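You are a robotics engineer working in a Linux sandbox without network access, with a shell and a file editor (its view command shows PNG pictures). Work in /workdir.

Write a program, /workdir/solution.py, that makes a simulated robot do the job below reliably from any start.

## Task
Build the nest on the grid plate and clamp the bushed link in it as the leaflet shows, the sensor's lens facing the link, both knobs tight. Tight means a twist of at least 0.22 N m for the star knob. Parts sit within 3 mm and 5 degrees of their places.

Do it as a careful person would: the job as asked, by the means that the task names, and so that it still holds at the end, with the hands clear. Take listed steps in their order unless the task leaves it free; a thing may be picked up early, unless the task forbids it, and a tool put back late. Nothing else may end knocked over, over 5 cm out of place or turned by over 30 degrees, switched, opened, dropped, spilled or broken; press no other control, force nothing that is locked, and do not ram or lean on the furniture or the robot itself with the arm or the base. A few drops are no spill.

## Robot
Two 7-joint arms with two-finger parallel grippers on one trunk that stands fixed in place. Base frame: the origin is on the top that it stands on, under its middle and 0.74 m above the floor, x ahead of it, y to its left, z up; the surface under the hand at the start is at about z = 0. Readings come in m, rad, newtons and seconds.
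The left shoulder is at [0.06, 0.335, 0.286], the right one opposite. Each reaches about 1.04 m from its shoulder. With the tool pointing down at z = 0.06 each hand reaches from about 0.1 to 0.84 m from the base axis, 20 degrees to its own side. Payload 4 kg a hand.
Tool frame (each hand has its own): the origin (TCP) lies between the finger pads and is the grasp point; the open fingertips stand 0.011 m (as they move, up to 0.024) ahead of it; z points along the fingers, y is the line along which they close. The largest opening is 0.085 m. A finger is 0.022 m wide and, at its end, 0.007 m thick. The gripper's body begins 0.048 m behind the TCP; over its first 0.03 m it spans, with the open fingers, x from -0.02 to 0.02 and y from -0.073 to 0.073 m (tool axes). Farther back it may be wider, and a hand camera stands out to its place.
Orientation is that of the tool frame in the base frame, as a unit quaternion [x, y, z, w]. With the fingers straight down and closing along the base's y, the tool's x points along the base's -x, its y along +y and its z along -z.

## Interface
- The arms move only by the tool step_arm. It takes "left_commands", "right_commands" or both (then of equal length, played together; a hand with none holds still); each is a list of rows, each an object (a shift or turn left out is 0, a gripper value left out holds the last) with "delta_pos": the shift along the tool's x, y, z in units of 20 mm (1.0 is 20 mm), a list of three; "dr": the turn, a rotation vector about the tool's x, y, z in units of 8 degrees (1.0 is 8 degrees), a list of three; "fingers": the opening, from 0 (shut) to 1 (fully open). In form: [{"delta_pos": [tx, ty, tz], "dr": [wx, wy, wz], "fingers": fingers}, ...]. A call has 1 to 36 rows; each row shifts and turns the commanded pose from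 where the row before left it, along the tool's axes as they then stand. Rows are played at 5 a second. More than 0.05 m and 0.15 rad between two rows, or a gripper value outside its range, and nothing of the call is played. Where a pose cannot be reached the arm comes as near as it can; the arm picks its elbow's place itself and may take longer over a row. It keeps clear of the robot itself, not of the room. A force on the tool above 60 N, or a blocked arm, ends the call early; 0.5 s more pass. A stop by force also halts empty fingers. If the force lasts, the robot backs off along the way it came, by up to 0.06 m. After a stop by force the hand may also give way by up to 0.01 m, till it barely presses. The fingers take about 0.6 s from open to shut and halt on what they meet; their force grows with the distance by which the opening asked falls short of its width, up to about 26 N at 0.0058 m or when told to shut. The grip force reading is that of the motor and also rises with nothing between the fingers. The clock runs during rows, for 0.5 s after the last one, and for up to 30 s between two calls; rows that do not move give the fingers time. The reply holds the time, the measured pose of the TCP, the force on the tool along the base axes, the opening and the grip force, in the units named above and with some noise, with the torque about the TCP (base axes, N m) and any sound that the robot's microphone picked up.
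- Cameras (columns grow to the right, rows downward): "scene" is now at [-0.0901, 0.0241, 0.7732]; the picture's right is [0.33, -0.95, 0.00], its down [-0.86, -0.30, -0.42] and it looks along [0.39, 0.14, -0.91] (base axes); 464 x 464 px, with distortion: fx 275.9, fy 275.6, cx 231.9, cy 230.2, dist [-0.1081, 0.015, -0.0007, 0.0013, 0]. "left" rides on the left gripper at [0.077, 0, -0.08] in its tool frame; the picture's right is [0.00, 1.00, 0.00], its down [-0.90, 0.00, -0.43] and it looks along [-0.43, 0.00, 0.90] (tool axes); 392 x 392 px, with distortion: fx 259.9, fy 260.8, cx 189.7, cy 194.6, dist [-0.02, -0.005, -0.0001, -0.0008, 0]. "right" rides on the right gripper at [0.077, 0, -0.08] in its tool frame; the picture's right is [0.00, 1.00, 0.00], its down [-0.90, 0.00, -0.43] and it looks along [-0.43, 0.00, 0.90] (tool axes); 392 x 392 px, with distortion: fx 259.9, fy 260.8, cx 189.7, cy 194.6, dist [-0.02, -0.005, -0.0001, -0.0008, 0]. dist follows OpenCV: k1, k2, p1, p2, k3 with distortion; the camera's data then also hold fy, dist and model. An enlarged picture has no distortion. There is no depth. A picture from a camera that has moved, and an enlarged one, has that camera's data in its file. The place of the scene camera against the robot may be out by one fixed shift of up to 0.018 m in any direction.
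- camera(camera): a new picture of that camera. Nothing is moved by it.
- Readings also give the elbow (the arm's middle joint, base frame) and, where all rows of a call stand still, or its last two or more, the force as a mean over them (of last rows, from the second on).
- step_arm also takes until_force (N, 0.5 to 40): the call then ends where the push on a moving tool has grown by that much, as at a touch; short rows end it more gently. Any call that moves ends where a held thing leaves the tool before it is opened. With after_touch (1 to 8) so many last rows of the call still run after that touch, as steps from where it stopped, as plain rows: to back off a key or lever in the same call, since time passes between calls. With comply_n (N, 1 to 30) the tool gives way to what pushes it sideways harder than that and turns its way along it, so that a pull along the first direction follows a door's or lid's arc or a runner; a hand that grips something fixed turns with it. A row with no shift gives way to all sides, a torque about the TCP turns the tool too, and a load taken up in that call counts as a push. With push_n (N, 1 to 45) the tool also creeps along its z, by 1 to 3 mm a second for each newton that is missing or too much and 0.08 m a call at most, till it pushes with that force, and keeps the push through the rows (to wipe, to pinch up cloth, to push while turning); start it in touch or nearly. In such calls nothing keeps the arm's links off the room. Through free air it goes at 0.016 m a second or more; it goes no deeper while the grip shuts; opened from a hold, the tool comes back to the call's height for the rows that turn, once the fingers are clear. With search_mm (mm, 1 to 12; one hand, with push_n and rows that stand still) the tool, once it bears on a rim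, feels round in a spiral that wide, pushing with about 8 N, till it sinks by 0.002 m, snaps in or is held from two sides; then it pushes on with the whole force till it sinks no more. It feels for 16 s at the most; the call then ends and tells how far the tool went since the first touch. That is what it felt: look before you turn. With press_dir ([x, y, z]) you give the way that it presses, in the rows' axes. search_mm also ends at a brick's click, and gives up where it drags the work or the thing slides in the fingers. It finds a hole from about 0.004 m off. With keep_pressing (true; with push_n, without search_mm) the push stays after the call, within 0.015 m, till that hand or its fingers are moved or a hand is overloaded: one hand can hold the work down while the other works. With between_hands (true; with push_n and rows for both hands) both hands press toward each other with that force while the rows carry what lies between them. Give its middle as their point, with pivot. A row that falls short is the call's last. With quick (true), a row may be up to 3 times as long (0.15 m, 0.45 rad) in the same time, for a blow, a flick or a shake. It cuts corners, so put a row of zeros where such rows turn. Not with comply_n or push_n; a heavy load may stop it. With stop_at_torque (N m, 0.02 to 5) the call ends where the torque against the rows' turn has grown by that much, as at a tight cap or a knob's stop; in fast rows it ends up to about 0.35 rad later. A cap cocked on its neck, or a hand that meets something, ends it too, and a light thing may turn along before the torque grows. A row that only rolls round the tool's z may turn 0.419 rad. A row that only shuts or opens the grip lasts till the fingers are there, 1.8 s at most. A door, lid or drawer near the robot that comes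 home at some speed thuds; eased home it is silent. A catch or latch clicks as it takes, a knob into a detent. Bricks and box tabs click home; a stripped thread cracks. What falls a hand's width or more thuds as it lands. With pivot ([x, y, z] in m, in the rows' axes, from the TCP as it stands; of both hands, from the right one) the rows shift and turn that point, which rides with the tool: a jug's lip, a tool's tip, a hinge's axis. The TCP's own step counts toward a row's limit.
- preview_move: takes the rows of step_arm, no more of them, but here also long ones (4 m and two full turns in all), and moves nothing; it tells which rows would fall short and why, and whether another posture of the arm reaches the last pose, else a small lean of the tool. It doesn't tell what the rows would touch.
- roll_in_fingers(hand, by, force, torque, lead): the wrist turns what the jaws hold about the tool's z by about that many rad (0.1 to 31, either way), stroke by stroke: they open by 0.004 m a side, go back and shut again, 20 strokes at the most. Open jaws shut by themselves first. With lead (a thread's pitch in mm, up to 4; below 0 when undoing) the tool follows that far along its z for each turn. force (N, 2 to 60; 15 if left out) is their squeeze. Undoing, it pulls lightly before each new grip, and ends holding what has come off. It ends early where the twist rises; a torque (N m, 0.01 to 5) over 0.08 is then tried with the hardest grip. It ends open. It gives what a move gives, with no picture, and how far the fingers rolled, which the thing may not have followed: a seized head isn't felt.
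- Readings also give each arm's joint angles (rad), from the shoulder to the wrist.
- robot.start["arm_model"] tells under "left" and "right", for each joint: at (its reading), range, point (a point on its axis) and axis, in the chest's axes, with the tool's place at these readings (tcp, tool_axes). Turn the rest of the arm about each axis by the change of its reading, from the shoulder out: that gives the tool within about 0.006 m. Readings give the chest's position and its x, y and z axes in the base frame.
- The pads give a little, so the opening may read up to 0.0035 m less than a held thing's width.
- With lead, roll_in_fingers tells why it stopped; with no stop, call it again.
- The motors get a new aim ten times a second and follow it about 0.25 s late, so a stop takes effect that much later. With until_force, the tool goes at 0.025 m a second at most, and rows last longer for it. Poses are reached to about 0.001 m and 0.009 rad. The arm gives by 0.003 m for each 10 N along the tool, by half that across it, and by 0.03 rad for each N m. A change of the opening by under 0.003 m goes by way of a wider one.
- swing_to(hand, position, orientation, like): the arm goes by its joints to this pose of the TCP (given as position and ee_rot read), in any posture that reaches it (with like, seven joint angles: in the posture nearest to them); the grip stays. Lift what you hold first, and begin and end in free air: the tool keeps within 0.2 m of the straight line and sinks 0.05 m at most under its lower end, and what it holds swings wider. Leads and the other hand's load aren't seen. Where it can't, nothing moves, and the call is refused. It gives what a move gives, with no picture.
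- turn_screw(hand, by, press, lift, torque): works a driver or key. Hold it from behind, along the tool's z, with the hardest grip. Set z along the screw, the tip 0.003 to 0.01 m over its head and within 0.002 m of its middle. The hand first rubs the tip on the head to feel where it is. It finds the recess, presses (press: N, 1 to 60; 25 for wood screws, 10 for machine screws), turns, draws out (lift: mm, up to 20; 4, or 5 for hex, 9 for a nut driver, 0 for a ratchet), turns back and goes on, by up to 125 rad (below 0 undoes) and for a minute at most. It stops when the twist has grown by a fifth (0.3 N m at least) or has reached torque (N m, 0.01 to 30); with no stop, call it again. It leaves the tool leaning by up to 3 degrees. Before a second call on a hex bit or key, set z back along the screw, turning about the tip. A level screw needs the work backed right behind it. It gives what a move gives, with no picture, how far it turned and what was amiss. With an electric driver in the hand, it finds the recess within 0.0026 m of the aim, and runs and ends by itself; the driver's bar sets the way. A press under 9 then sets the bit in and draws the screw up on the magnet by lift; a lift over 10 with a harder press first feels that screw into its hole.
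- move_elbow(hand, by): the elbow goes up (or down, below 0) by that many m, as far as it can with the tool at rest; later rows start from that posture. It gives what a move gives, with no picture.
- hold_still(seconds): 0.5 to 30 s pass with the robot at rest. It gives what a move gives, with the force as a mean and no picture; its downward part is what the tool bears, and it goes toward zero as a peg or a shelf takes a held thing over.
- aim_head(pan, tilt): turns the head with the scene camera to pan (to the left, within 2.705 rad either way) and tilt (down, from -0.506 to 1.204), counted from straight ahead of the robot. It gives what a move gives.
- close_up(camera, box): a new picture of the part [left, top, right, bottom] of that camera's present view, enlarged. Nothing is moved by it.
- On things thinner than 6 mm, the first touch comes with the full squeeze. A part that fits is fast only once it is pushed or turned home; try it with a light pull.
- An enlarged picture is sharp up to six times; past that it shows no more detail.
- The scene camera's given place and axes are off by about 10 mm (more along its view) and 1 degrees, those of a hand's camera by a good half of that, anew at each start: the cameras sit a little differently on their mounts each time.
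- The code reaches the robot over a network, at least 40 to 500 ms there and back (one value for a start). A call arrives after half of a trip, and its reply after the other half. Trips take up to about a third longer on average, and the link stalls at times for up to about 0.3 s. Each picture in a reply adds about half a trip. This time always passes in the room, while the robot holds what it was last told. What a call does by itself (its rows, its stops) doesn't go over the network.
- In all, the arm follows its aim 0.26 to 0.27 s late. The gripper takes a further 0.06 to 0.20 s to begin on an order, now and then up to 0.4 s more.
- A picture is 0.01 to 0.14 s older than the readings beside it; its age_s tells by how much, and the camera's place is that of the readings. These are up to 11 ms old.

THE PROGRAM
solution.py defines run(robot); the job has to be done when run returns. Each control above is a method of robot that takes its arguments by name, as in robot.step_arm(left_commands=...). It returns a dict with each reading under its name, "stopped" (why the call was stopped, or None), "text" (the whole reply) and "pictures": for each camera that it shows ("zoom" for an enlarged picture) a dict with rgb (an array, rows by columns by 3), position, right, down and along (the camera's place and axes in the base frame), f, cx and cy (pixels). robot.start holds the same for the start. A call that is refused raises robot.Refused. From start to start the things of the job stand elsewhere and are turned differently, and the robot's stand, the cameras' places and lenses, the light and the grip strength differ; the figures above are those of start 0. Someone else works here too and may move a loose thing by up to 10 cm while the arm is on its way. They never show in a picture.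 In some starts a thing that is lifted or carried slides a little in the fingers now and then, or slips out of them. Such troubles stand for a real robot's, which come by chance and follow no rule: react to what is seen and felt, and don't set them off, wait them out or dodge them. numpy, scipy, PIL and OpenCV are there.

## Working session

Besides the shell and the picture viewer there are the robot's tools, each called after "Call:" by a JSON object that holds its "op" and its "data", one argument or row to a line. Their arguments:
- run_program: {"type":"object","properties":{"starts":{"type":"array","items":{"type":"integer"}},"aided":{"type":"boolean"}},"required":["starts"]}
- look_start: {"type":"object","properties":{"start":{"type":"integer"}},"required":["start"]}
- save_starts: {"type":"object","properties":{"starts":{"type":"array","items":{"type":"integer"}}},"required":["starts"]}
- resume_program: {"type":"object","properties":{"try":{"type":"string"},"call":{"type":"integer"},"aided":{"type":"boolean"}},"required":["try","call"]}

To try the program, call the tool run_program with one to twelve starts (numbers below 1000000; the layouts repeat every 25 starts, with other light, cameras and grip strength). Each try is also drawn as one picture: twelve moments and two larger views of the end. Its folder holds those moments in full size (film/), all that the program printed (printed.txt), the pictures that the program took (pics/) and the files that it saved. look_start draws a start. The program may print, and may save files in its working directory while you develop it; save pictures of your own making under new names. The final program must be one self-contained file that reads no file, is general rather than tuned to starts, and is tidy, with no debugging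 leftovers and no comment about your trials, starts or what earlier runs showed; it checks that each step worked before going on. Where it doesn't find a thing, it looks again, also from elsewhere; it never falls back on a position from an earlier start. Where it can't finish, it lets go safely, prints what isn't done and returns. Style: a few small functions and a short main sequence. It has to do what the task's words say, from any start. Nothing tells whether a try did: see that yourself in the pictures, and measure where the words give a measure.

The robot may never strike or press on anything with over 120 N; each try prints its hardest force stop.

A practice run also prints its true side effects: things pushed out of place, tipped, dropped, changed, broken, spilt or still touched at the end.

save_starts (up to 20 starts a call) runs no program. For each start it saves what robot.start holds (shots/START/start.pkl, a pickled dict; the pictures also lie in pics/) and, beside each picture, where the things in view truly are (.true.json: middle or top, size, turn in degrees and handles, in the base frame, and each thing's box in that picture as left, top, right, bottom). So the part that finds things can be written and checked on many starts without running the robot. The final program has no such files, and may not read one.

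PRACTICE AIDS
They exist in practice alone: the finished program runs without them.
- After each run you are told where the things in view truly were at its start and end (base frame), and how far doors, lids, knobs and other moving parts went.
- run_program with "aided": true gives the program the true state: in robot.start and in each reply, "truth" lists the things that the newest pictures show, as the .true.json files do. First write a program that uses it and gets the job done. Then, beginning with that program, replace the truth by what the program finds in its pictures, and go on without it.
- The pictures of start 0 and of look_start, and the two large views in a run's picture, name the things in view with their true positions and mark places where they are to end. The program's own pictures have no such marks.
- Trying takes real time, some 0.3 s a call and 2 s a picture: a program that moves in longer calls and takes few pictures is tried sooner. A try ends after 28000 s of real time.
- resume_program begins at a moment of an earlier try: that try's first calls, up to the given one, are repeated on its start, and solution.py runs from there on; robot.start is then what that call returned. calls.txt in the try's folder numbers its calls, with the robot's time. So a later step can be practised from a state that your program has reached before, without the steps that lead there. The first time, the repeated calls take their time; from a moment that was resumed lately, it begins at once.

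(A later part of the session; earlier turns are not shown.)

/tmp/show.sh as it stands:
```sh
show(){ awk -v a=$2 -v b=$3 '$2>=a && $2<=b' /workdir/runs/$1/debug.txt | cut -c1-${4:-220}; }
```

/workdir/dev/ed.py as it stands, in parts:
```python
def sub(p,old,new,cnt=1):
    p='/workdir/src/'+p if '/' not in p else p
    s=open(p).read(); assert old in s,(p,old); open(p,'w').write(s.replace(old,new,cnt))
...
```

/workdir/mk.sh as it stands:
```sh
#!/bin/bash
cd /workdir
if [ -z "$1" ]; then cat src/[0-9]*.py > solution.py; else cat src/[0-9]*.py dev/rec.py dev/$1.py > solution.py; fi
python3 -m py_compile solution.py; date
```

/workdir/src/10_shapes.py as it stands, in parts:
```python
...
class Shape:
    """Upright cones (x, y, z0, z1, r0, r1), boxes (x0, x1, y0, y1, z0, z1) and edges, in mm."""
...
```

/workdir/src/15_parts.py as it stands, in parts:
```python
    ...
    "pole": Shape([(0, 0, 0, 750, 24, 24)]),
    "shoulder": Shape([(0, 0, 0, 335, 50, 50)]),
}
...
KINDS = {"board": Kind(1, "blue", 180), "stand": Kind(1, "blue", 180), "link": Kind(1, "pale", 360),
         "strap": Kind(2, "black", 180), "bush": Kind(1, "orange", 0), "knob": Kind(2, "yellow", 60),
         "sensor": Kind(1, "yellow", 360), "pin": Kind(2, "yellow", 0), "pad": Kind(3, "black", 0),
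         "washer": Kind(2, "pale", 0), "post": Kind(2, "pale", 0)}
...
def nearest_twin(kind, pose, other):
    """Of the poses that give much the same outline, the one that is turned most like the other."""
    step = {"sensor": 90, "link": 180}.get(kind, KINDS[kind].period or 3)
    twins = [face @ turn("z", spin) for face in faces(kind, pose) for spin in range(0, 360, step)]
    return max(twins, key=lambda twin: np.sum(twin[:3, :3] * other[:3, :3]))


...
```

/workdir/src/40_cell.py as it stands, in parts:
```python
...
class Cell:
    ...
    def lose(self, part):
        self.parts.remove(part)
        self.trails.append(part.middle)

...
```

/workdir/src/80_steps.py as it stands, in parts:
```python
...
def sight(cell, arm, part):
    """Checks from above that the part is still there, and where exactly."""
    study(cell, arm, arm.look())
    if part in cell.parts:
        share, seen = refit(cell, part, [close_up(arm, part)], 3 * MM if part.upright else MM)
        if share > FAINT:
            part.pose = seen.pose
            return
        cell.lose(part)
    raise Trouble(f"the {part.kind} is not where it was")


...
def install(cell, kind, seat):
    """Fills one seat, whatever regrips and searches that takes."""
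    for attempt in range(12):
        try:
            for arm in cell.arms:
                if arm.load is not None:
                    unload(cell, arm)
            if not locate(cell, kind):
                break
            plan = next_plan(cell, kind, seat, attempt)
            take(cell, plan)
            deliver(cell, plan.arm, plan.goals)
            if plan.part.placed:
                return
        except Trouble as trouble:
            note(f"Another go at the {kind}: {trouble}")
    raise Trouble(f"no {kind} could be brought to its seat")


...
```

```bash
cd /workdir && cat src/65_search.py src/60_find.py
```

```text
# ---------------------------------------------------------------- keeping track of the loose things

def close_up(camera, thing):
    return camera.look(thing.middle, thing.shape.radius + 0.012)


def confirm(cell, camera, view):
    """Checks the loose things that a view shows: updates their poses, forgets those that are gone."""
    for part in [part for part in cell.parts if not part.placed]:
        view.things = [thing for thing in cell.obstacles() if thing is not part]
        if part.upright and KINDS[part.kind].tint != "blue" and not grounded(cell, part):
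            cell.lose(part)
            continue
        if view.scale(part.middle) < 500 or in_sight(view, part) < (0.35 if part.kind == "board" else 0.7):
            continue
        share, seen = refit(cell, part, [view], 2 * MM if part.upright else 0.5 * MM)
        doubtful = share < SURE or apart(seen.pose, part.pose) > 3 * MM or not filled([view], seen)
        if doubtful and part.shape.radius < 0.1:
            share, seen = refit(cell, part, [close_up(camera, part)], 3 * MM if part.upright else 0.5 * MM)
        if share < FAINT:
            note(f"The {part.kind} is no longer where it was.")
            cell.lose(part)
        elif part.upright and share > SURE and (doubtful or seen.sharpness > part.sharpness):
            part.pose, part.sharpness = seen.pose, seen.sharpness


def study(cell, camera, view):
    """Checks the known things against a view, then looks in it for missing ones that stand upright."""
    confirm(cell, camera, view)
    for kinds in (["board"], ["stand"], ["link", "strap"], ["bush", "knob", "sensor", "pin", "pad", "washer", "post"]):
        readings = [recognise(cell, [view], kind, seed, True)
                    for kind in kinds if kind in cell.missing() for seed in seeds(cell, view, kind)]
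        for share, thing in sorted(filter(None, readings), key=lambda reading: -reading.share):
            view.things = cell.obstacles()
            if share > LIKELY and thing.kind in cell.missing() and plausible(cell, [view], thing):
                if thing.shape.radius < 0.1:
                    share, thing = refit(cell, thing, [close_up(camera, thing)], 2 * MM, COARSE[1:])
                if share > (LIKELY if thing.kind == "stand" else SURE):
                    cell.parts.append(thing)


def vantage(cell, target, distance, unlike=None):
    """Brings a hand's camera to where it sees round the target, from another side than unlike."""
    spots = target + distance * np.array([(0, 0, 0.05), (0.1, 0, 0.05), (-0.1, 0, 0.05), (0, 0.1, 0.05), (0, -0.1, 0.05)])
    others = [thing for thing in cell.obstacles() if np.linalg.norm(thing.middle - target) > 0.01]
    effort = lambda arm: abs(np.linalg.norm(target - arm.linkage.points[0]) - 0.4) + 0.2 * arm.parked
    for arm in sorted(cell.arms, key=effort):
        poses, choices = viewpoints(arm, target, range(-180, 180, 20), (-15, 0, 15, 30), (distance, distance + 0.06))
        eyes = (poses @ CAMERA)[:, :3, 3]
        hidden = np.mean([np.any([thing.hides(eyes, spot) for thing in others], 0) for spot in spots], 0)
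        costs = 10 * hidden + (choices[:, 1] / 20) ** 2 + 15 * (choices[:, 2] - distance)
        if unlike is not None:
            costs += 10 * ramp(unit(eyes - target) @ unit(unlike - target), 0.6, 1)
        if take_viewpoint(arm, poses, costs):
            return arm
    return None


def two_views(cell, target, reach):
    """Close views of a place from two sides, as far as the arms can get there."""
    views = []
    for _ in range(2):
        arm = vantage(cell, target, 0.16 + reach, views[0].eye if views else None)
        if arm:
            views.append(arm.look(target, reach))
    return views


def inspect(cell, guess):
    """Looks closely at what may be a thing in any attitude, and notes it if it is."""
    if guess.kind not in cell.missing() or embedded(cell, guess):
        return
    views = two_views(cell, guess.middle, guess.shape.radius + 0.025)
    if len(views) < 2:
        return
    readings = [refit(cell, guess, views, 5 * MM, WIDE)] * (not guess.upright)
    for kind in sorted(cell.missing(), key=lambda kind: kind != guess.kind):
        if KINDS[kind].tint == KINDS[guess.kind].tint:
            readings += [recognise(cell, views, kind, guess.middle, upright) for upright in {True, guess.upright}]
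    readings = [reading for reading in readings if reading and plausible(cell, views, reading.thing)]
    best = max(readings, key=lambda reading: reading.share + 0.04 * reading.thing.upright, default=None)
    if best and best.share > LIKELY:
        cell.parts.append(best.thing)


def suspects(cell, camera, views):
    """Readings of the views' unexplained patches as missing things in any attitude, the best first."""
    readings = []
    for kind in sorted(cell.missing(), key=lambda kind: len(attitudes(kind, False))):
        patches, tried = [(view, seed) for view in views for seed in seeds(cell, view, kind)[:4]], []
        for view, seed in patches:
            explained = any(share > SURE and thing.hides(seed[None], view.eye, -5 * MM)[0] for share, thing in readings)
            if explained or sum(np.linalg.norm(seed - other) < 0.02 for other in tried) > 1:
                continue
            tried.append(seed)
            reading = recognise(cell, [view], kind, seed, KINDS[kind].tint == "blue")
            if reading and reading.share > LIKELY:
                readings.append(refit(cell, reading.thing, [close_up(camera, reading.thing)], 3 * MM))
    return sorted(readings, key=lambda reading: -reading.share)


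def trail_views(cell, trails):
    """Views of the places where things got lost."""
    for trail in trails:
        arm = vantage(cell, trail * (1, 1, 0) + 0.02 * UP, 0.3)
        if arm:
            yield arm, [arm.look()]


def bench_views(cell, distance, overview, most):
    """Views that cover the bench: an overview in tiles, then the hands' views of what it leaves out."""
    points = bench_points(cell, 0.03).reshape(-1, 3) + 0.015 * UP
    spans = np.linalg.norm(points[:, None] - points, axis=-1)
    unseen = np.exp(-np.sum((local(cell.plate.pose, points)[:, :2] / (0.4, 0.7)) ** 2, 1))
    for count in range(most):
        if overview and count == 0:
            for arm in cell.arms:
                arm.park()
            camera, views = cell, [cell.look(place(cell.plate.pose, np.array([x, y, -0.02])), 0.22)
                                   for y in (0.42, 0.15, -0.15, -0.42) for x in (0.17, -0.15)]
        else:
            unseen *= clearance(np.c_[points, 0 * unseen][:, None], cell.obstacles()).min(1) > 0.01
            gains = np.exp(-(spans / (0.35 * distance)) ** 2) @ unseen
            if gains.max() < 1:
                return
            unseen[spans[gains.argmax()] < 0.2 * distance] = 0
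            camera = vantage(cell, points[gains.argmax()], distance)
            views = [camera.look()] if camera else []
        yield camera, views
        for view in views:
            view.things = cell.fixtures + cell.room
            unseen[view.sees(points, 0.01) & view.sees(points + 0.03 * UP, 0.01)] = 0


def search(cell):
    """Looks for the missing things: where they got lost, all over the bench, then from closer."""
    trails, cell.trails = cell.trails, []
    for sweep in (trail_views(cell, trails), bench_views(cell, 0.34, True, 9), bench_views(cell, 0.26, False, 22)):
        doubts = []
        for camera, views in sweep if cell.missing() else ():
            for view in views:
                study(cell, camera, view)
            readings = suspects(cell, camera, views)
            doubts += [reading for reading in readings if FAINT < reading.share < SURE]
            for reading in readings:
                if reading.share >= SURE:
                    inspect(cell, reading.thing)
            if not cell.missing():
                break
        for reading in sorted(doubts, key=lambda reading: -reading.share)[:4]:
            inspect(cell, reading.thing)
    cell.trails = []


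# ---------------------------------------------------------------- recognising the loose things

WORK_AREA = np.array([[-0.38, -0.64], [0.39, 0.64]])       # in the plate's frame
SURE, LIKELY, FAINT = 0.6, 0.47, 0.36       # shares of an outline that a picture bears out

Reading = namedtuple("Reading", "share thing")


def ground(cell, points):
    """The height of what lies under each point: the bench, the plate, the board or the stand."""
    heights = np.zeros(len(points))
    for thing in cell.obstacles():
        if thing.kind in ("plate", "board", "stand"):
            x, y, _ = local(thing.pose, points).T
            for x0, x1, y0, y1, _, top in thing.shape.boxes:
                over = (x > x0) & (x < x1) & (y > y0) & (y < y1)
                heights[over] = np.maximum(heights[over], thing.pose[2, 3] + top)
            if thing.kind == "stand":
                heights[np.hypot(np.abs(x) - 30 * MM, y) < 7.5 * MM] = 8 * MM
    return heights


def resting(kind, attitude):
    """The pose in which a thing so turned rests on the origin."""
    pose = attitude @ shift(z=-SHAPES[kind].middle[2])
    return shift(z=-place(pose, np.vstack([SHAPES[kind].edges[:, :3], [0, 0, 0]]))[:, 2].min()) @ pose


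def bench_points(cell, step):
    """A grid of points on the ground all over the work area."""
    x, y = np.meshgrid(*[np.arange(low, high, step) for low, high in WORK_AREA.T], indexing="ij")
    points = place(cell.plate.pose, np.stack([x, y, 0 * x], -1))
    points[..., 2] = ground(cell, points.reshape(-1, 3)).reshape(x.shape)
    return points


def seeds(cell, view, kind):
    """Points on the ground behind which the view shows an unexplained patch of the kind's paint."""
    step, tint, size = 3 * MM, KINDS[kind].tint, np.sort(SHAPES[kind].size)
    points = bench_points(cell, step)
    pixels = view.project(points)
    paint = sample(view.tints[tint], pixels) * view.inside(pixels)
    if kind == "pad":
        paint += 0.5 * sample(view.tints["pale"], pixels) * (ndimage.maximum_filter(paint, 5) > 0.5)
    painted = paint > 0.1
    spots = points[painted] + 3 * MM * UP
    view.things = cell.obstacles()
    open_ = view.sees(spots, 2.5 * MM)
    for thing, holes, radius in [(cell.plate, GRID, 12)] + [(board, BOARD_HOLES, 9) for board in cell.of_kind("board")]:
        spans = np.linalg.norm(local(thing.pose, spots)[:, None, :2] - np.array(holes) * MM, axis=-1)
        open_ &= (spans.min(1) > radius * MM) | (tint in ("yellow", "orange"))
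    paint[painted] *= open_ & ((tint != "blue") | (spots[:, 2] < 4 * MM))
    blur = np.clip(0.3 * np.sqrt(size[1] * size[2]), 6 * MM, 0.02)
    paint = ndimage.gaussian_filter(paint, blur / step)
    peaks = (paint == ndimage.maximum_filter(paint, int(3 * blur / step))) & (paint > (0.6 if kind == "board" else 0.2))
    found = points[peaks][np.argsort(-paint[peaks])[:3 if size[2] > 0.2 else 6]]
    for stand in cell.of_kind("stand") if kind == "washer" else ():
        bosses = place(stand.pose, np.array([(-30, 0, 14.5), (30, 0, 14.5)]) * MM)
        found = np.vstack([bosses[view.sees(bosses)], found])
    return found


def attitudes(kind, upright):
    """The ways a thing may be turned: upright, or any way that it can come to rest."""
    period, length = KINDS[kind].period, SHAPES[kind].size.max()
    step = np.clip(np.degrees(0.014 / length), 4, 15)
    level_ones = [turn("z", yaw) for yaw in np.arange(0, period or 1, step)]
    if upright:
        return level_ones
    if kind == "link":
        leans = [turn("y", a) @ turn("x", b) for a in (-14, 0, 14) for b in (-30, 0, 30, 165)]
    elif kind == "strap":
        leans = [turn("x", a) @ turn("y", b) for a in (0, 12, 25, 40) for b in (0, 45, 90, 135)]
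    else:
        leans = [turn("y", a) @ turn("z", b) for a in range(18, 91 if kind == "washer" else 181, 18)
                 for b in {"sensor": (0, 30, 60), "knob": (0, 30)}.get(kind, [0])]
    return level_ones + [turn("z", yaw) @ pose for pose in leans for yaw in np.arange(0, 360, 1.2 * step)]


def in_sight(view, thing):
    """The share of a thing's outline that the view shows."""
    return view.sees(place(thing.pose, thing.shape.outline(local(thing.pose, view.eye))[:, :3])).mean()


def filled(views, thing):
    """Whether enough of the thing's picture has its paint."""
    core, tint = place(thing.pose, thing.shape.core), KINDS[thing.kind].tint
    values = np.concatenate([sample(view.tints[tint], view.project(core))[view.sees(core)] for view in views])
    return values.sum() / (len(values) + 1) > (0.12 if tint in ("pale", "black") else 0.33)


def stands_out(view, thing):
    """Whether the thing's paint ends at its outline."""
    mask = np.zeros(view.rgb.shape[:2], np.uint8)
    pixels = view.project(place(thing.pose, thing.shape.edges[:, :3]))
    cv2.fillConvexPoly(mask, cv2.convexHull(pixels.round().astype(np.int32)), 1)
    away = cv2.distanceTransform(1 - mask, cv2.DIST_L2, 3) / view.scale(thing.middle)
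    rim = view.tints[KINDS[thing.kind].tint][(away > 2 * MM) & (away < 7 * MM)]
    return rim.sum() < 0.25 * (len(rim) + 1)


def lens_turn(views, pose):
    """The quarter turn of a sensor's pose that puts its dark marks where the views show no yellow."""
    def darkness(quarter):
        turned = pose @ turn("z", quarter)
        points, normals = place(turned, SENSOR_MARKS[:, :3]), SENSOR_MARKS[:, 3:] @ turned[:3, :3].T
        values = np.concatenate([sample(view.tints["yellow"], view.project(points))[
            view.sees(points) & (np.sum(unit(view.eye - points) * normals, 1) > 0.2)] for view in views])
        return (0.5 - values).sum() / (len(values) + 3) + 0.1 * (quarter == 0)

    return max((0, 90, 180, 270), key=darkness)


def tab_turn(views, pose):
    """The half turn of a link's pose that puts its tab where the views show a tab's edges."""
    def evidence(half):
        share = fit(LINK_TAB, pose @ turn("z", half), views, level(0.3 * MM, 0), [MM])[1]
        return (share - 0.2 if share else 0) + 0.05 * (half == 0)

    return max((0, 180), key=evidence)


def refit(cell, thing, views, spread=4 * MM, reaches=COARSE):
    """Fits a thing to the views, from its present pose. Returns a reading of it as a new thing."""
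    for view in views:
        view.things = [other for other in cell.obstacles() if other is not thing]
    swing = spread / thing.shape.radius
    spin = swing * bool(KINDS[thing.kind].period)
    spreads = level(spread, spin) if thing.upright else [spread] * 3 + [swing, swing, spin]
    starts = [thing.pose @ turn("z", yaw) for yaw in ((0, -20, 20) if thing.kind == "knob" else (0,))]
    pose, share = max((fit(thing.shape, start, views, spreads, reaches, axes=start) for start in starts),
                      key=lambda pair: pair[1])
    true_turn = {"sensor": lens_turn, "link": tab_turn}.get(thing.kind)
    if true_turn and (degrees := true_turn(views, pose)):
        pose, share = fit(thing.shape, pose @ turn("z", degrees), views, spreads, FINE, axes=pose)
    seen = Thing(thing.kind, squared(thing.kind, pose), thing.upright)
    seen.sharpness = views[0].scale(seen.middle)
    return Reading(share, seen)


def embedded(cell, thing):
    """Whether the thing would be partly inside something else."""
    core = np.c_[place(thing.pose, thing.shape.core), np.zeros(len(thing.shape.core))]
    near = [other for other in cell.obstacles() if np.linalg.norm(other.middle - thing.middle) < other.shape.radius + thing.shape.radius]
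    return np.mean(clearance(core[:, None], near).min(1) < -MM) > 0.1


def guesses(cell, views, kind, seed, upright):
    """The likeliest poses for a thing on the first view's line of sight to the seed."""
    shape, tint = SHAPES[kind], KINDS[kind].tint
    sight = (views[0].eye - seed) / (views[0].eye - seed)[2]
    on_sight = lambda height: seed + sight * (height - seed[2])
    step = np.clip(0.05 * shape.size.max(), 2.5 * MM, 7 * MM)
    slides = lattice(max(0.016, (0.35 if upright else 0.45) * shape.size.max()), step)
    floors = [0.0] + [height for height in (3 * MM, 8 * MM, 14 * MM, 22 * MM, PLATE_TOP) if tint != "blue" and np.any(
        np.abs(ground(cell, on_sight(height + shape.middle[2]) + 0.7 * slides) - height) < MM)]
    if not upright and len(views) > 1:
        floors, slides = [max(seed[2] - 0.04, 0)], lattice(slides.max(), step, 0.04)
    elif not upright:
        floors = [floor for floor in floors if floor in (0, 22 * MM, PLATE_TOP)]
    around = np.vstack([on_sight(height) + 1.5 * slides[::7] * (1, 1, 0) for height in (0.005, 0.06)])
    for view in views:
        view.things = [thing for thing in cell.obstacles() if thing.hides(around, view.eye, -4 * MM).any()]
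    best, rests = [], [resting(kind, attitude) for attitude in attitudes(kind, upright)]
    for floor in floors:
        poses = [shift(*on_sight(floor + place(pose, shape.middle)[2])[:2], floor) @ pose for pose in rests]
        if slides[:, 2].any():
            poses = [shift(*seed[:2], floor) @ pose for pose in rests]
        found = [pose for merit, pose in scan(shape, poses, views, slides, step, tint)[:60] if merit > 0.35]
        best += found[:3] if upright else [pose for pose in found if not embedded(cell, Thing(kind, pose))][:6 * len(views)]
    return best


def recognise(cell, views, kind, seed, upright):
    """The best reading of a patch in the first view as a thing of this kind, or None."""
    reaches = COARSE if upright and SHAPES[kind].radius < 0.05 else WIDE
    readings = [refit(cell, Thing(kind, pose, upright), views, 5 * MM, reaches)
                for pose in guesses(cell, views, kind, seed, upright)]
    return max((reading for reading in readings if plausible(cell, views, reading.thing)),
               key=lambda reading: reading.share, default=None)


def grounded(cell, thing):
    """Whether an upright thing stands on the ground, or any other one touches something."""
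    if thing.upright:
        return abs(ground(cell, thing.pose[None, :3, 3])[0] - thing.pose[2, 3]) < 1.5 * MM
    supports = [other for other in cell.obstacles() if other is not thing and other.kind != "leaflet"]
    return clearance(outline_balls(thing, thing.pose)[None], supports).min() < 5 * MM


def plausible(cell, views, thing):
    """Whether the thing shows well enough, has its paint, has ground and is not inside something else."""
    if (thing.upright or len(views) > 1) and not grounded(cell, thing):
        return False
    shown = max(in_sight(view, thing) for view in views)
    return (shown > (0.4 if thing.kind == "board" else 0.55) and not embedded(cell, thing)
            and filled(views, thing) and (thing.kind != "stand" or stands_out(views[0], thing)))
```

```bash
cd /workdir && . /tmp/show.sh; show 017_start22 835 990 200 | grep -v "swing_to\|travel" | head -90; echo; show 017_start23 400 430 200 | head -30
```

```text
 1226   838 123 > see_grip right
 1227   838 124     inhand 0.72 [-0.3  0.1 -0.2] [-0.   0.  -0.2]
 1228   838 124     inhand 0.73 [-0.1  0.2 -0.6] [-0.3 -0.  -0.3]
 1228   838 124 < see_grip False
 1228   838 124 < bring [, True]
 1228   838 124 > press_home right 
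 1231   840 124       #359 step_arm {} [257.7 249.8 122.3] F [0.7, -0.5, -3.7] open 48.2 None
 1237   844 124       #360 step_arm {'until_force': 6} [257.9 250.5  95.9] F [-0.6, -0.9, -2.6] open 48.2 None
 1237   844 124 < press_home True
 1237   844 124 > settle  right 
 1243   848 125 > misfit  link[235.7 250.6  73.1] l0 h-90  []
 1243   848 125 NOTE A link is in its place.
 1243   848 125 > next_plan  bush  0
 1248   848 125 < next_plan plan bush[460.1 716.1  17.2] l0 h0 left cost 4.3 hold 1.3 slant 10 w36 open 46
 1248   848 125 > take  plan bush[460.1 716.1  17.2] l0 h0 left cost 4.3 hold 1.3 slant 10 w36 open 46
 1264   865 125       #368 step_arm {} [114.  627.6 223.3] F [-0.4, 1.1, -1.0] open 46.2 None
 1267   868 125 > sight  left bush[460.1 716.1  17.2] l0 h0
 1268   868 126 study left [] []
 1270   868 127     refit 0.82 bush[460.6 716.   17.2] l0 h0 d [ 0.5 -0.1  0. ] dh 0.0
 1271   870 127       #372 step_arm {} [459.8 720.   81.6] F [0.3, -0.4, -0.5] open 46.2 None
 1274   873 127       #373 step_arm {'until_force': 5} [459.  720.3  52.6] F [0.0, -0.1, 0.6] open 46.2 None
 1276   874 127       #374 step_arm {} [459.1 720.4  52.9] F [1.4, 0.2, 0.7] open 34.5 None
 1279   876 127       #375 step_arm {} [460.3 718.6 102.9] F [-0.1, 0.1, -0.8] open 34.5 None
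 1279   876 127 > see_grip left
 1280   876 128     inhand 0.72 [ 0.2  0.1 -0.4] [-0.2 -0.1  0.1]
 1280   876 128     inhand 0.74 [ 0.6  0.1 -0.9] [-0.1 -0.1  0. ]
 1280   876 128 < see_grip False
 1280   876 128 > bring left 
 1291   883 128 > see_grip left
 1292   883 129     inhand 0.76 [ 0.2  0.1 -0.5] [-0.1 -0.6  0. ]
 1292   883 129     inhand 0.78 [ 0.5  0.1 -0.9] [-0.1 -0.6  0. ]
 1292   883 129 < see_grip False
 1292   883 129 < bring [, True]
 1292   883 129 > press_home left 
 1295   885 129       #381 step_arm {} [259.9 248.8 146.6] F [0.3, 0.6, -0.3] open 34.5 None
 1298   887 129       #382 step_arm {'until_force': 6} [259.3 249.1 141.1] F [0.1, 0.2, -0.7] open 34.5 stopped in row 5 (left hand): the force on the tool changed by as much as was asked; the command
 1346   906 129       #383 step_arm {'push_n': 9, 'search_mm': 3} [263.3 249.  116.7] F [-3.8, 6.5, 7.6] open 34.5 None
 1351   908 129       #384 step_arm {'until_force': 9} [261.9 247.7 116.8] F [-0.8, 4.0, 7.0] open 34.5 None
 1351   908 129 < press_home True
 1351   908 129 > settle  left 
 1357   912 130 > misfit  bush[257.7 248.8  81.1] l0 h-104  []
 1357   912 130     refit 0.87 bush[257.9 248.8  81.4] l0 h-105 d [ 2.5 -1.1 -0.8] dh 0.0
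 1357   912 130 < misfit sits askew
 1370   922 132 > misfit  bush[257.9 248.8  81.4] l0 h-105  [, ]
 1371   922 132     refit 0.91 bush[258.2 248.6  82. ] l1 h-105 d [ 2.9 -1.2 -0.2] dh -0.0
 1371   922 132 < misfit sits askew
 1371   922 132 NOTE Another go at the bush: the bush sits askew
 1371   922 132 > next_plan  bush  1
 1372   922 132 < next_plan plan bush[258.2 248.6  82. ] l1 h-105 right cost 3.6 hold 1.2 slant 1 w36 open 46
 1372   922 132 > take  plan bush[258.2 248.6  82. ] l1 h-105 right cost 3.6 hold 1.2 slant 1 w36 open 46
 1381   931 132       #395 step_arm {} [ 114.3 -627.9  223.2] F [0.3, -1.2, -0.4] open 45.6 None
 1393   941 132 > sight  right bush[258.2 248.6  82. ] l1 h-105
 1395   941 133 study right [] []
 1397   941 134     refit 0.93 bush[257.5 249.1  81.6] l1 h-105 d [-0.7  0.4 -0.4] dh 0.0
 1398   943 134       #402 step_arm {} [257.6 248.7 145.8] F [0.3, 0.3, 0.4] open 45.6 None
 1400   946 134       #403 step_arm {'until_force': 5} [258.  248.6 115.9] F [-0.1, -0.3, 0.3] open 45.6 None
 1404   948 134       #404 step_arm {} [258.  248.7 116.3] F [0.9, 1.0, -0.2] open 35.1 None
 1408   950 134       #405 step_arm {} [257.2 248.6 167.4] F [-1.5, 0.1, -0.5] open 35.1 None
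 1408   950 134 > see_grip right
 1409   950 135     inhand 0.79 [ 0.1  0.  -0.3] [-0.  -0.5 -0. ]
 1409   950 135     inhand 0.80 [ 0.4  0.  -0.7] [-0.1 -0.4 -0. ]
 1409   950 135 < see_grip False
 1409   950 135 > bring right 
 1411   951 135 > see_grip right
 1413   951 136     inhand 0.79 [ 0.1  0.1 -0.3] [-0.  -0.5 -0. ]
 1413   951 136     inhand 0.80 [ 0.4  0.  -0.6] [-0.  -0.5 -0. ]
 1413   951 136 < see_grip False
 1413   951 136 < bring [, True]
 1413   951 136 > press_home right 
 1415   953 136       #409 step_arm {} [256.3 250.  146.5] F [-0.3, 0.9, -0.5] open 35.1 None
 1418   955 136       #410 step_arm {'until_force': 6} [255.8 250.  141.9] F [0.4, -0.3, 0.9] open 35.1 stopped in row 6 (right hand): the force on the tool changed by as much as was asked; the comman
 1436   962 136       #411 step_arm {'push_n': 9, 'search_mm': 3} [258.9 249.7 116.4] F [-1.3, 0.1, 0.6] open 35.1 stopped in row 3 (right hand): it sank and bears again, or is held from two sides; th
 1440   964 136       #412 step_arm {'until_force': 9} [256.3 249.2 116.6] F [1.0, -0.1, 0.1] open 35.1 None
 1440   964 136 < press_home True
 1440   964 136 > settle  right 
 1446   968 137 > misfit  bush[255.5 249.8  81.9] l0 h-105  []
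 1446   968 137     refit 0.91 bush[255.8 249.5  81.7] l0 h-105 d [ 0.5 -0.4 -0.5] dh 0.0
 1446   968 137 NOTE A bush is in its place.
 1446   968 137 > next_plan  strap  0
 1446   968 137 < next_plan plan strap[336.4 -35.8   6. ] l0 h14 right cost 2.1 hold 0.0 slant 0 w24 open 34
 1446   968 137 > take  plan strap[336.4 -35.8   6. ] l0 h14 right cost 2.1 hold 0.0 slant 0 w24 open 34
 1448   970 137       #416 step_arm {} [256.6 249.  165.9] F [0.4, 0.2, -0.1] open 34.3 None
 1459   980 137 > sight  right strap[336.4 -35.8   6. ] l0 h14
 1460   980 138 study right [] []
 1462   980 139     refit 0.87 strap[336.8 -35.3   6. ] l0 h14 d [0.4 0.5 0. ] dh 0.0
 1464   982 139       #421 step_arm {} [337.6 -36.   56.3] F [0.3, -0.5, 0.6] open 34.3 None
 1466   984 139       #422 step_arm {'until_force': 5} [337.6 -35.7  26.9] F [-0.1, 0.4, -0.1] open 34.3 None
 1468   986 139       #423 step_arm {} [337.6 -36.   27.1] F [0.6, -0.5, 0.3] open 24.0 None
 1471   988 139       #424 step_arm {} [336.9 -34.5  76.8] F [0.3, -0.4, -2.1] open 24.0 None
 1471   988 139 > see_grip right

  624   415  72       #142 swing_to {} [263.  299.8 200.8] F [0.3, 0.2, -0.4] open 34.1 None
  631   423  72       #143 swing_to {} [261.7 721.5 197.7] F [-0.6, -0.3, 0.4] open 34.1 None
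  632   424  72       #144 swing_to {} [262.4 721.5  80.5] F [0.2, 0.0, 0.1] open 34.1 None
  632   424  72   travel left [0.262 0.721 0.081] off 0.8 dt 27.3 
  632   424  72 > sight  left pad[244.8 725.   19.6] l177 h-43
  634   424  73 study left [] []
  636   424  74     refit 0.74 pad[244.5 725.3  19.1] l176 h-10 d [-0.3  0.3 -0.5] dh 32.8
  636   424  74 NOTE Another go at the pad: the pad needs another grip
  636   424  74 > next_plan  pad  1
  653   424  74 < next_plan plan pad[244.5 725.3  19.1] l176 h-10 left cost 44.7 hold 4.2 slant 56 w24 open 34
  653   424  74 > take  plan pad[244.5 725.3  19.1] l176 h-10 left cost 44.7 hold 4.2 slant 56 w24 open 34
```

```bash
cd /workdir && sed -n 1,55p src/15_parts.py; cat src/16_seats.py; cat src/55_calib.py
```

```text
# ---------------------------------------------------------------- the kit (mm, z up from the foot)

def peg(cones, edges, boxes=()):
    """A part that stands on a shank which fits the plate's holes."""
    return Shape([(0, 0, 0, 14, 5.8, 5.8)] + cones, boxes, [ring(5.3, 0.4)] + edges, shank=14)


def link_shapes():
    """The whole link, and the same with only the edges of its tab."""
    eyes = [ring(r, z, x) for x in (-100, 100) for r, z in ((17, 16), (7.1, 16), (17, 0))]
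    arms = [line((24 * s, 14 * t, z), (84 * s, 10.8 * t, z))
            for s in (-1, 1) for t in (-1, 1) for z in (0, 14.7)]
    tab = [line((11.7 * s, -24, z), (11.7 * s, -55, z)) for s in (-1, 1) for z in (0, 15)]
    tab.append(line((-5, -63, 15), (5, -63, 15)))
    cones = [(0, 0, 0, 34, 24, 24), (100, 0, 0, 16, 17, 17), (-100, 0, 0, 16, 17, 17)]
    boxes = [(-85, 85, -11, 11, 0, 15), (-11.7, 11.7, -63, 0, 0, 15)]
    hub = [ring(24, 34), ring(14.4, 34), ring(24, 0)]
    return Shape(cones, boxes, hub + eyes + arms + tab), Shape((), boxes + [(-20, 20, -20, 20, 0, 34)], tab)


def sensor_shape():
    """The lens looks along -y."""
    lens = [(5.2 * np.cos(a), -11.9, 45.6 + 5.2 * np.sin(a)) for a in np.arange(8) * np.pi / 4]
    return peg([], [box_edges(-10.6, 10.6, -10.6, 10.6, 14.5, 59.3), loop(*lens),
                    loop((-7, -10.8, 33), (7, -10.8, 33), (7, -10.8, 54), (-7, -10.8, 54)),
                    loop((-6.9, -10.5, 60.1), (6.9, -10.5, 60.1), (6.9, -4, 60.1), (-6.9, -4, 60.1))],
               [(-10.8, 10.8, -10.8, 10.8, 14.2, 59.6)])


# Points and normals on the sensor's dark window, and on the dark patch on top at that side.
SENSOR_MARKS = np.array([(x * MM, -11.1 * MM, z * MM, 0, -1, 0) for x in (-4, 0, 4) for z in (36, 43, 50)]
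                        + [(x * MM, y * MM, 60.2 * MM, 0, 0, 1) for x in (-3, 0, 3) for y in (-8.2, -7.2, -6.2)])

GRID = [(x, y) for x in (-75, -25, 25, 75) for y in (-100, -50, 0, 50, 100)]
STUDS = [(25, 50), (25, -50)]
HOLES = [spot for spot in GRID if spot not in STUDS]
BOARD_HOLES = [(x, y) for x in (-81, -27, 27, 81) for y in (-29, 29)]
PLATE_TOP = 32 * MM

LINK, LINK_TAB = link_shapes()
SHAPES = {
    "pad": peg([(0, 0, 14, 35, 11.9, 11.9), (0, 0, 35, 38, 11.9, 8.5)], [ring(8.5, 38), ring(11.9, 14.3)]),
    "pin": peg([(0, 0, 14, 35.5, 11.9, 11.9), (0, 0, 35.5, 51.8, 6.6, 6.6), (0, 0, 51.8, 60, 6.6, 2.9)],
               [ring(11.3, 35.5), ring(11.8, 13.8), ring(2.9, 60)]),
    "post": peg([(0, 0, 14, 53.2, 10, 10), (0, 0, 53.2, 54, 10, 9.3)], [ring(9.5, 53.9), ring(9.9, 13.9)]),
    "sensor": sensor_shape(),
    "link": LINK,
    "bush": Shape([(0, 0, 0, 25.5, 14.1, 14.1), (0, 0, 25.5, 34.5, 17.9, 17.9)], (),
                  [ring(17.9, 33.3), ring(17.8, 25.5), ring(14.1, 1.8), ring(7.3, 35.1), ring(5.2, 35.1)]),
    "strap": Shape((), [(-11.9, 11.9, -61.3, 61.3, 0, 12)],
                   [box_edges(-11.9, 11.9, -61.3, 61.3, 0, 12), ring(5, 12), ring(5, 0)]),
    "washer": Shape([(0, 0, 0, 6, 13, 13)], (), [ring(r, z) for r in (13, 4.5) for z in (6, 0)]),
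    "knob": Shape([(0, 0, 0, 9, 9, 9)] + [(0, 0, z, z + 3.25, 17.6, 17.6) for z in (9, 12.25, 15.5, 18.75)], (),
                  [ring(16.8, 22, lobes=1.2), ring(4.3, 22), ring(17.1, 9.3, lobes=1.4), ring(9, 0), ring(4, 0)]),


def seat(x, y, z, yaw=0):
    return shift(x * MM, y * MM, z * MM) @ turn("z", yaw)


# The leaflet's steps in their order: each part's pose on the plate, whose x points to the leaflet.
SEATS = ([("pad", seat(x, y, -14)) for x, y in ((-25, -50), (-25, 50), (-75, 0))]
         + [("pin", seat(-25, y, -14)) for y in (-100, 100)]
         + [("post", seat(75, y, -14)) for y in (-50, 50)]
         + [("sensor", seat(25, 100, -14, -90)), ("link", seat(-25, 0, 24, -90)), ("bush", seat(-25, 0, 32.5))]
         + [("strap", seat(x, y, 40, 90)) for x, y in STUDS]
         + [("washer", seat(x, y, 52)) for x, y in STUDS]
         + [("knob", seat(x, y, 58)) for x, y in STUDS])
# How far above its seat each part begins to enter it.
ENTRY = {"pad": 14 * MM, "pin": 14 * MM, "post": 14 * MM, "sensor": 14 * MM, "link": 22 * MM,
         "bush": 25.5 * MM, "strap": 28 * MM, "washer": 16 * MM, "knob": 10 * MM}
THREAD = 7.5 * MM       # how far a knob screws down
THREAD_PITCH = 1.25     # mm
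KNOB_TORQUE = 0.35      # N m


# ---------------------------------------------------------------- calibration on the plate

def viewpoints(arm, target, yaws, tilts, distances, aside=0.0):
    """Tool poses that aim the camera at the target, with (yaw, tilt, distance) of each.

    At yaw 0 the camera is on the side away from the shoulder; at tilt 25 it looks straight down.
    """
    outward = np.degrees(np.arctan2(*(target - arm.linkage.points[0])[1::-1]))
    choices = np.array([(yaw, tilt, distance) for yaw in yaws for tilt in tilts for distance in distances])
    poses = []
    for yaw, tilt, distance in choices:
        pose = turn("z", outward + 180 + yaw) @ DOWN @ turn("y", tilt)
        pose[:3, 3] = target - place(pose @ CAMERA, np.array([aside, -0.08 * distance, distance]))
        poses.append(pose)
    return np.array(poses), choices


def take_viewpoint(arm, poses, costs):
    """Goes to the cheapest of the poses that the arm can take with ease and room."""
    joints, reached = arm.linkage.solve(poses)
    costs = costs + strain(joints) + 0.3 * np.abs(joints - arm.joints).max(1) + failure_costs(arm, poses)
    balls = gripper_balls(FULL_OPENING)
    high = (carried(balls, poses) @ (0, 0, 1, -1)).min(1) > CRUISE
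    order = [i for i in np.argsort(costs) if reached[i] and high[i] and costs[i] < 25][:100]
    if order:
        for i in np.array(order)[arm.gaps(joints[order], balls).min(1) > 0.02][:3]:
            try:
                arm.other.park()
                arm.travel(poses[i], joints[i])
                if arm.opening < 0.9 * FULL_OPENING:
                    arm.set_fingers(FULL_OPENING)
                return True
            except Trouble as trouble:
                note(f"Trying another viewpoint: {trouble}")
    return False


def failure_costs(arm, poses):
    """Costs that steer the arm away from tool poses like those that did not work."""
    costs = np.zeros(len(poses))
    for failure in arm.failures:
        turned = np.sum((poses[:, :3, :3] - failure[:3, :3]) ** 2, (1, 2)) / 2
        nearness = np.exp(-np.sum((poses[:, :3, 3] - failure[:3, 3]) ** 2, 1) / 0.08 ** 2)
        costs += nearness * (2 + 4 * np.exp(-turned / 0.5 ** 2))
    return costs


def fit_mount(views, mount, plate, plate_spreads, reaches):
    """Fits the camera's mount and the plate's pose to the holes in all the views."""
    def poses_of(numbers):
        return plate @ nudge(numbers[6:]), [view.given @ mount @ nudge(numbers[:6]) for view in views]

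    numbers, share = adjust(SHAPES["plate"], views, poses_of, [0.012] * 3 + [0.015] * 3 + plate_spreads, reaches)
    pose, cameras = poses_of(numbers)
    for view, camera in zip(views, cameras):
        view.pose = camera
    return mount @ nudge(numbers[:6]), pose, share


CALIBRATION_VIEWS = [(-100, 20, 0.34, 0), (-105, -12, 0.22, 0.06), (0, 40, 0.25, -0.08), (0, 10, 0.2, 0.08),
                     (105, 0, 0.2, -0.06), (100, 30, 0.27, 0.08)]


def calibrate(arm, spread):
    """Looks at the plate from several sides to learn how the hand's camera sits."""
    cell, views = arm.cell, []
    arm.other.park()
    plate = cell.plate.pose
    sense = 1 if arm.joints[6] * arm.linkage.tool[2, 2] * arm.linkage.axes[6, 2] > 0 else -1
    for yaw, tilt, distance, aside in CALIBRATION_VIEWS:
        poses, choices = viewpoints(arm, plate[:3, 3], sense * yaw + np.arange(-60, 61, 15),
                                    tilt + np.arange(-30, 31, 10), [distance, distance + 0.05], aside)
        if not take_viewpoint(arm, poses, np.sum(((choices - (sense * yaw, tilt, distance)) / (20, 10, 0.05)) ** 2, 1)):
            continue
        view = arm.look()
        seen = sight_plate(cell, view)
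        if seen is not None:
            views.append((view, seen))
            plate = seen if len(views) == 1 else plate
    if len(views) < 4:
        raise Trouble(f"the {arm.side} camera did not see the plate well")
    solve_mount(cell, arm, views, spread)


def solve_mount(cell, camera, sightings, spread):
    """Finds the mount for which all sightings tell of one plate, then refines it on the edges."""
    holes = np.c_[GRID, np.zeros(len(GRID))] * MM
    plate_spreads = np.array([spread, spread, min(spread, MM), 0, 0, 2 * spread])
    spreads = np.r_[[0.012] * 3, [0.015] * 3, plate_spreads + 1e-6]

    def misses(numbers):
        mount, plate = nudge(numbers[:6]), cell.plate.pose @ nudge(numbers[6:])
        return np.concatenate([numbers / spreads] + [
            (view.project(place(plate, holes), view.given @ mount) - view.project(place(seen, holes))).ravel()
            for view, seen in sightings])

    numbers = least_squares(misses, np.zeros(12), loss="soft_l1", x_scale=spreads).x
    views = [view for view, _ in sightings]
    camera.mount, cell.plate.pose, share = fit_mount(
        views, nudge(numbers[:6]), cell.plate.pose @ nudge(numbers[6:]), list(plate_spreads), FINE)
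    if share < 0.55:
        raise Trouble("a camera could not be calibrated")
    top = place(cell.plate.pose, lattice(0.09, 0.01))
    camera.white = np.median(np.vstack([sample(view.rgb, view.project(top[view.sees(top)])) for view in views]), 0)


def sight_plate(cell, view):
    """Where the view alone puts the plate; None if it does not show it clearly."""
    plate = cell.plate.pose
    rough, clarity = find_plate(view, plate[:2, 3], 0.06, heading(plate) + np.arange(-4, 5))
    if clarity < 0.4:
        return None
    return fit(SHAPES["plate"], rough, [view], [0.005, 0.005, 0.012, 0.015, 0.015, 0.03], WIDE)[0]


def calibrate_scene(cell):
    view = cell.look(cell.plate.pose[:3, 3], 0.2)
    seen = sight_plate(cell, view)
    if seen is None:
        raise Trouble("the scene camera did not see the plate well")
    solve_mount(cell, cell, [(view, seen)], 0.0)


def get_bearings(cell):
    """Finds the plate and the room, and calibrates all three cameras on the plate."""
    left, right = cell.arms
    find_room(cell)
    calibrate(right, 0.03)
    right.park()
    calibrate_scene(cell)
    map_room(cell, cell.look())
    calibrate(left, MM)
```

```bash
cd /workdir && python3 - <<'EOF'
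exec(open('/workdir/dev/ed.py').read())
sub('src/15_parts.py','"shoulder": Shape([(0, 0, 0, 335, 50, 50)])','"shoulder": Shape([(0, 0, 0, 335, 58, 58)])')
sub('src/80_steps.py','for attempt in range(12):','for attempt in range(16):')
sub('src/80_steps.py','''            part.pose = seen.pose
            return
        cell.lose(part)''','''            part.pose = seen.pose if KINDS[part.kind].period == 360 else nearest_twin(part.kind, seen.pose, part.pose)
            return
        cell.lose(part)''')
EOF
cat dev/ed.py; ./mk.sh x6; ls shots | tr '\n' ' '; ls runs/017_start24; ls shots/24/* 2>/dev/null
```

```text
def sub(p,old,new,cnt=1):
    p='/workdir/src/'+p if '/' not in p else p
    s=open(p).read(); assert old in s,(p,old); open(p,'w').write(s.replace(old,new,cnt))
def cut(p,a,b,new):
    p='/workdir/src/'+p if '/' not in p else p
    s=open(p).read(); i=s.index(a); j=s.index(b,i) if b else len(s); open(p,'w').write(s[:i]+new+s[j:])
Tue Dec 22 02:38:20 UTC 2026
0 1 10 11 12 13 14 15 16 17 18 19 2 3 4 5 6 7 8 9 calls.txt
debug.txt
film
film.png
log.pkl
pics
printed.txt
solution.py
```

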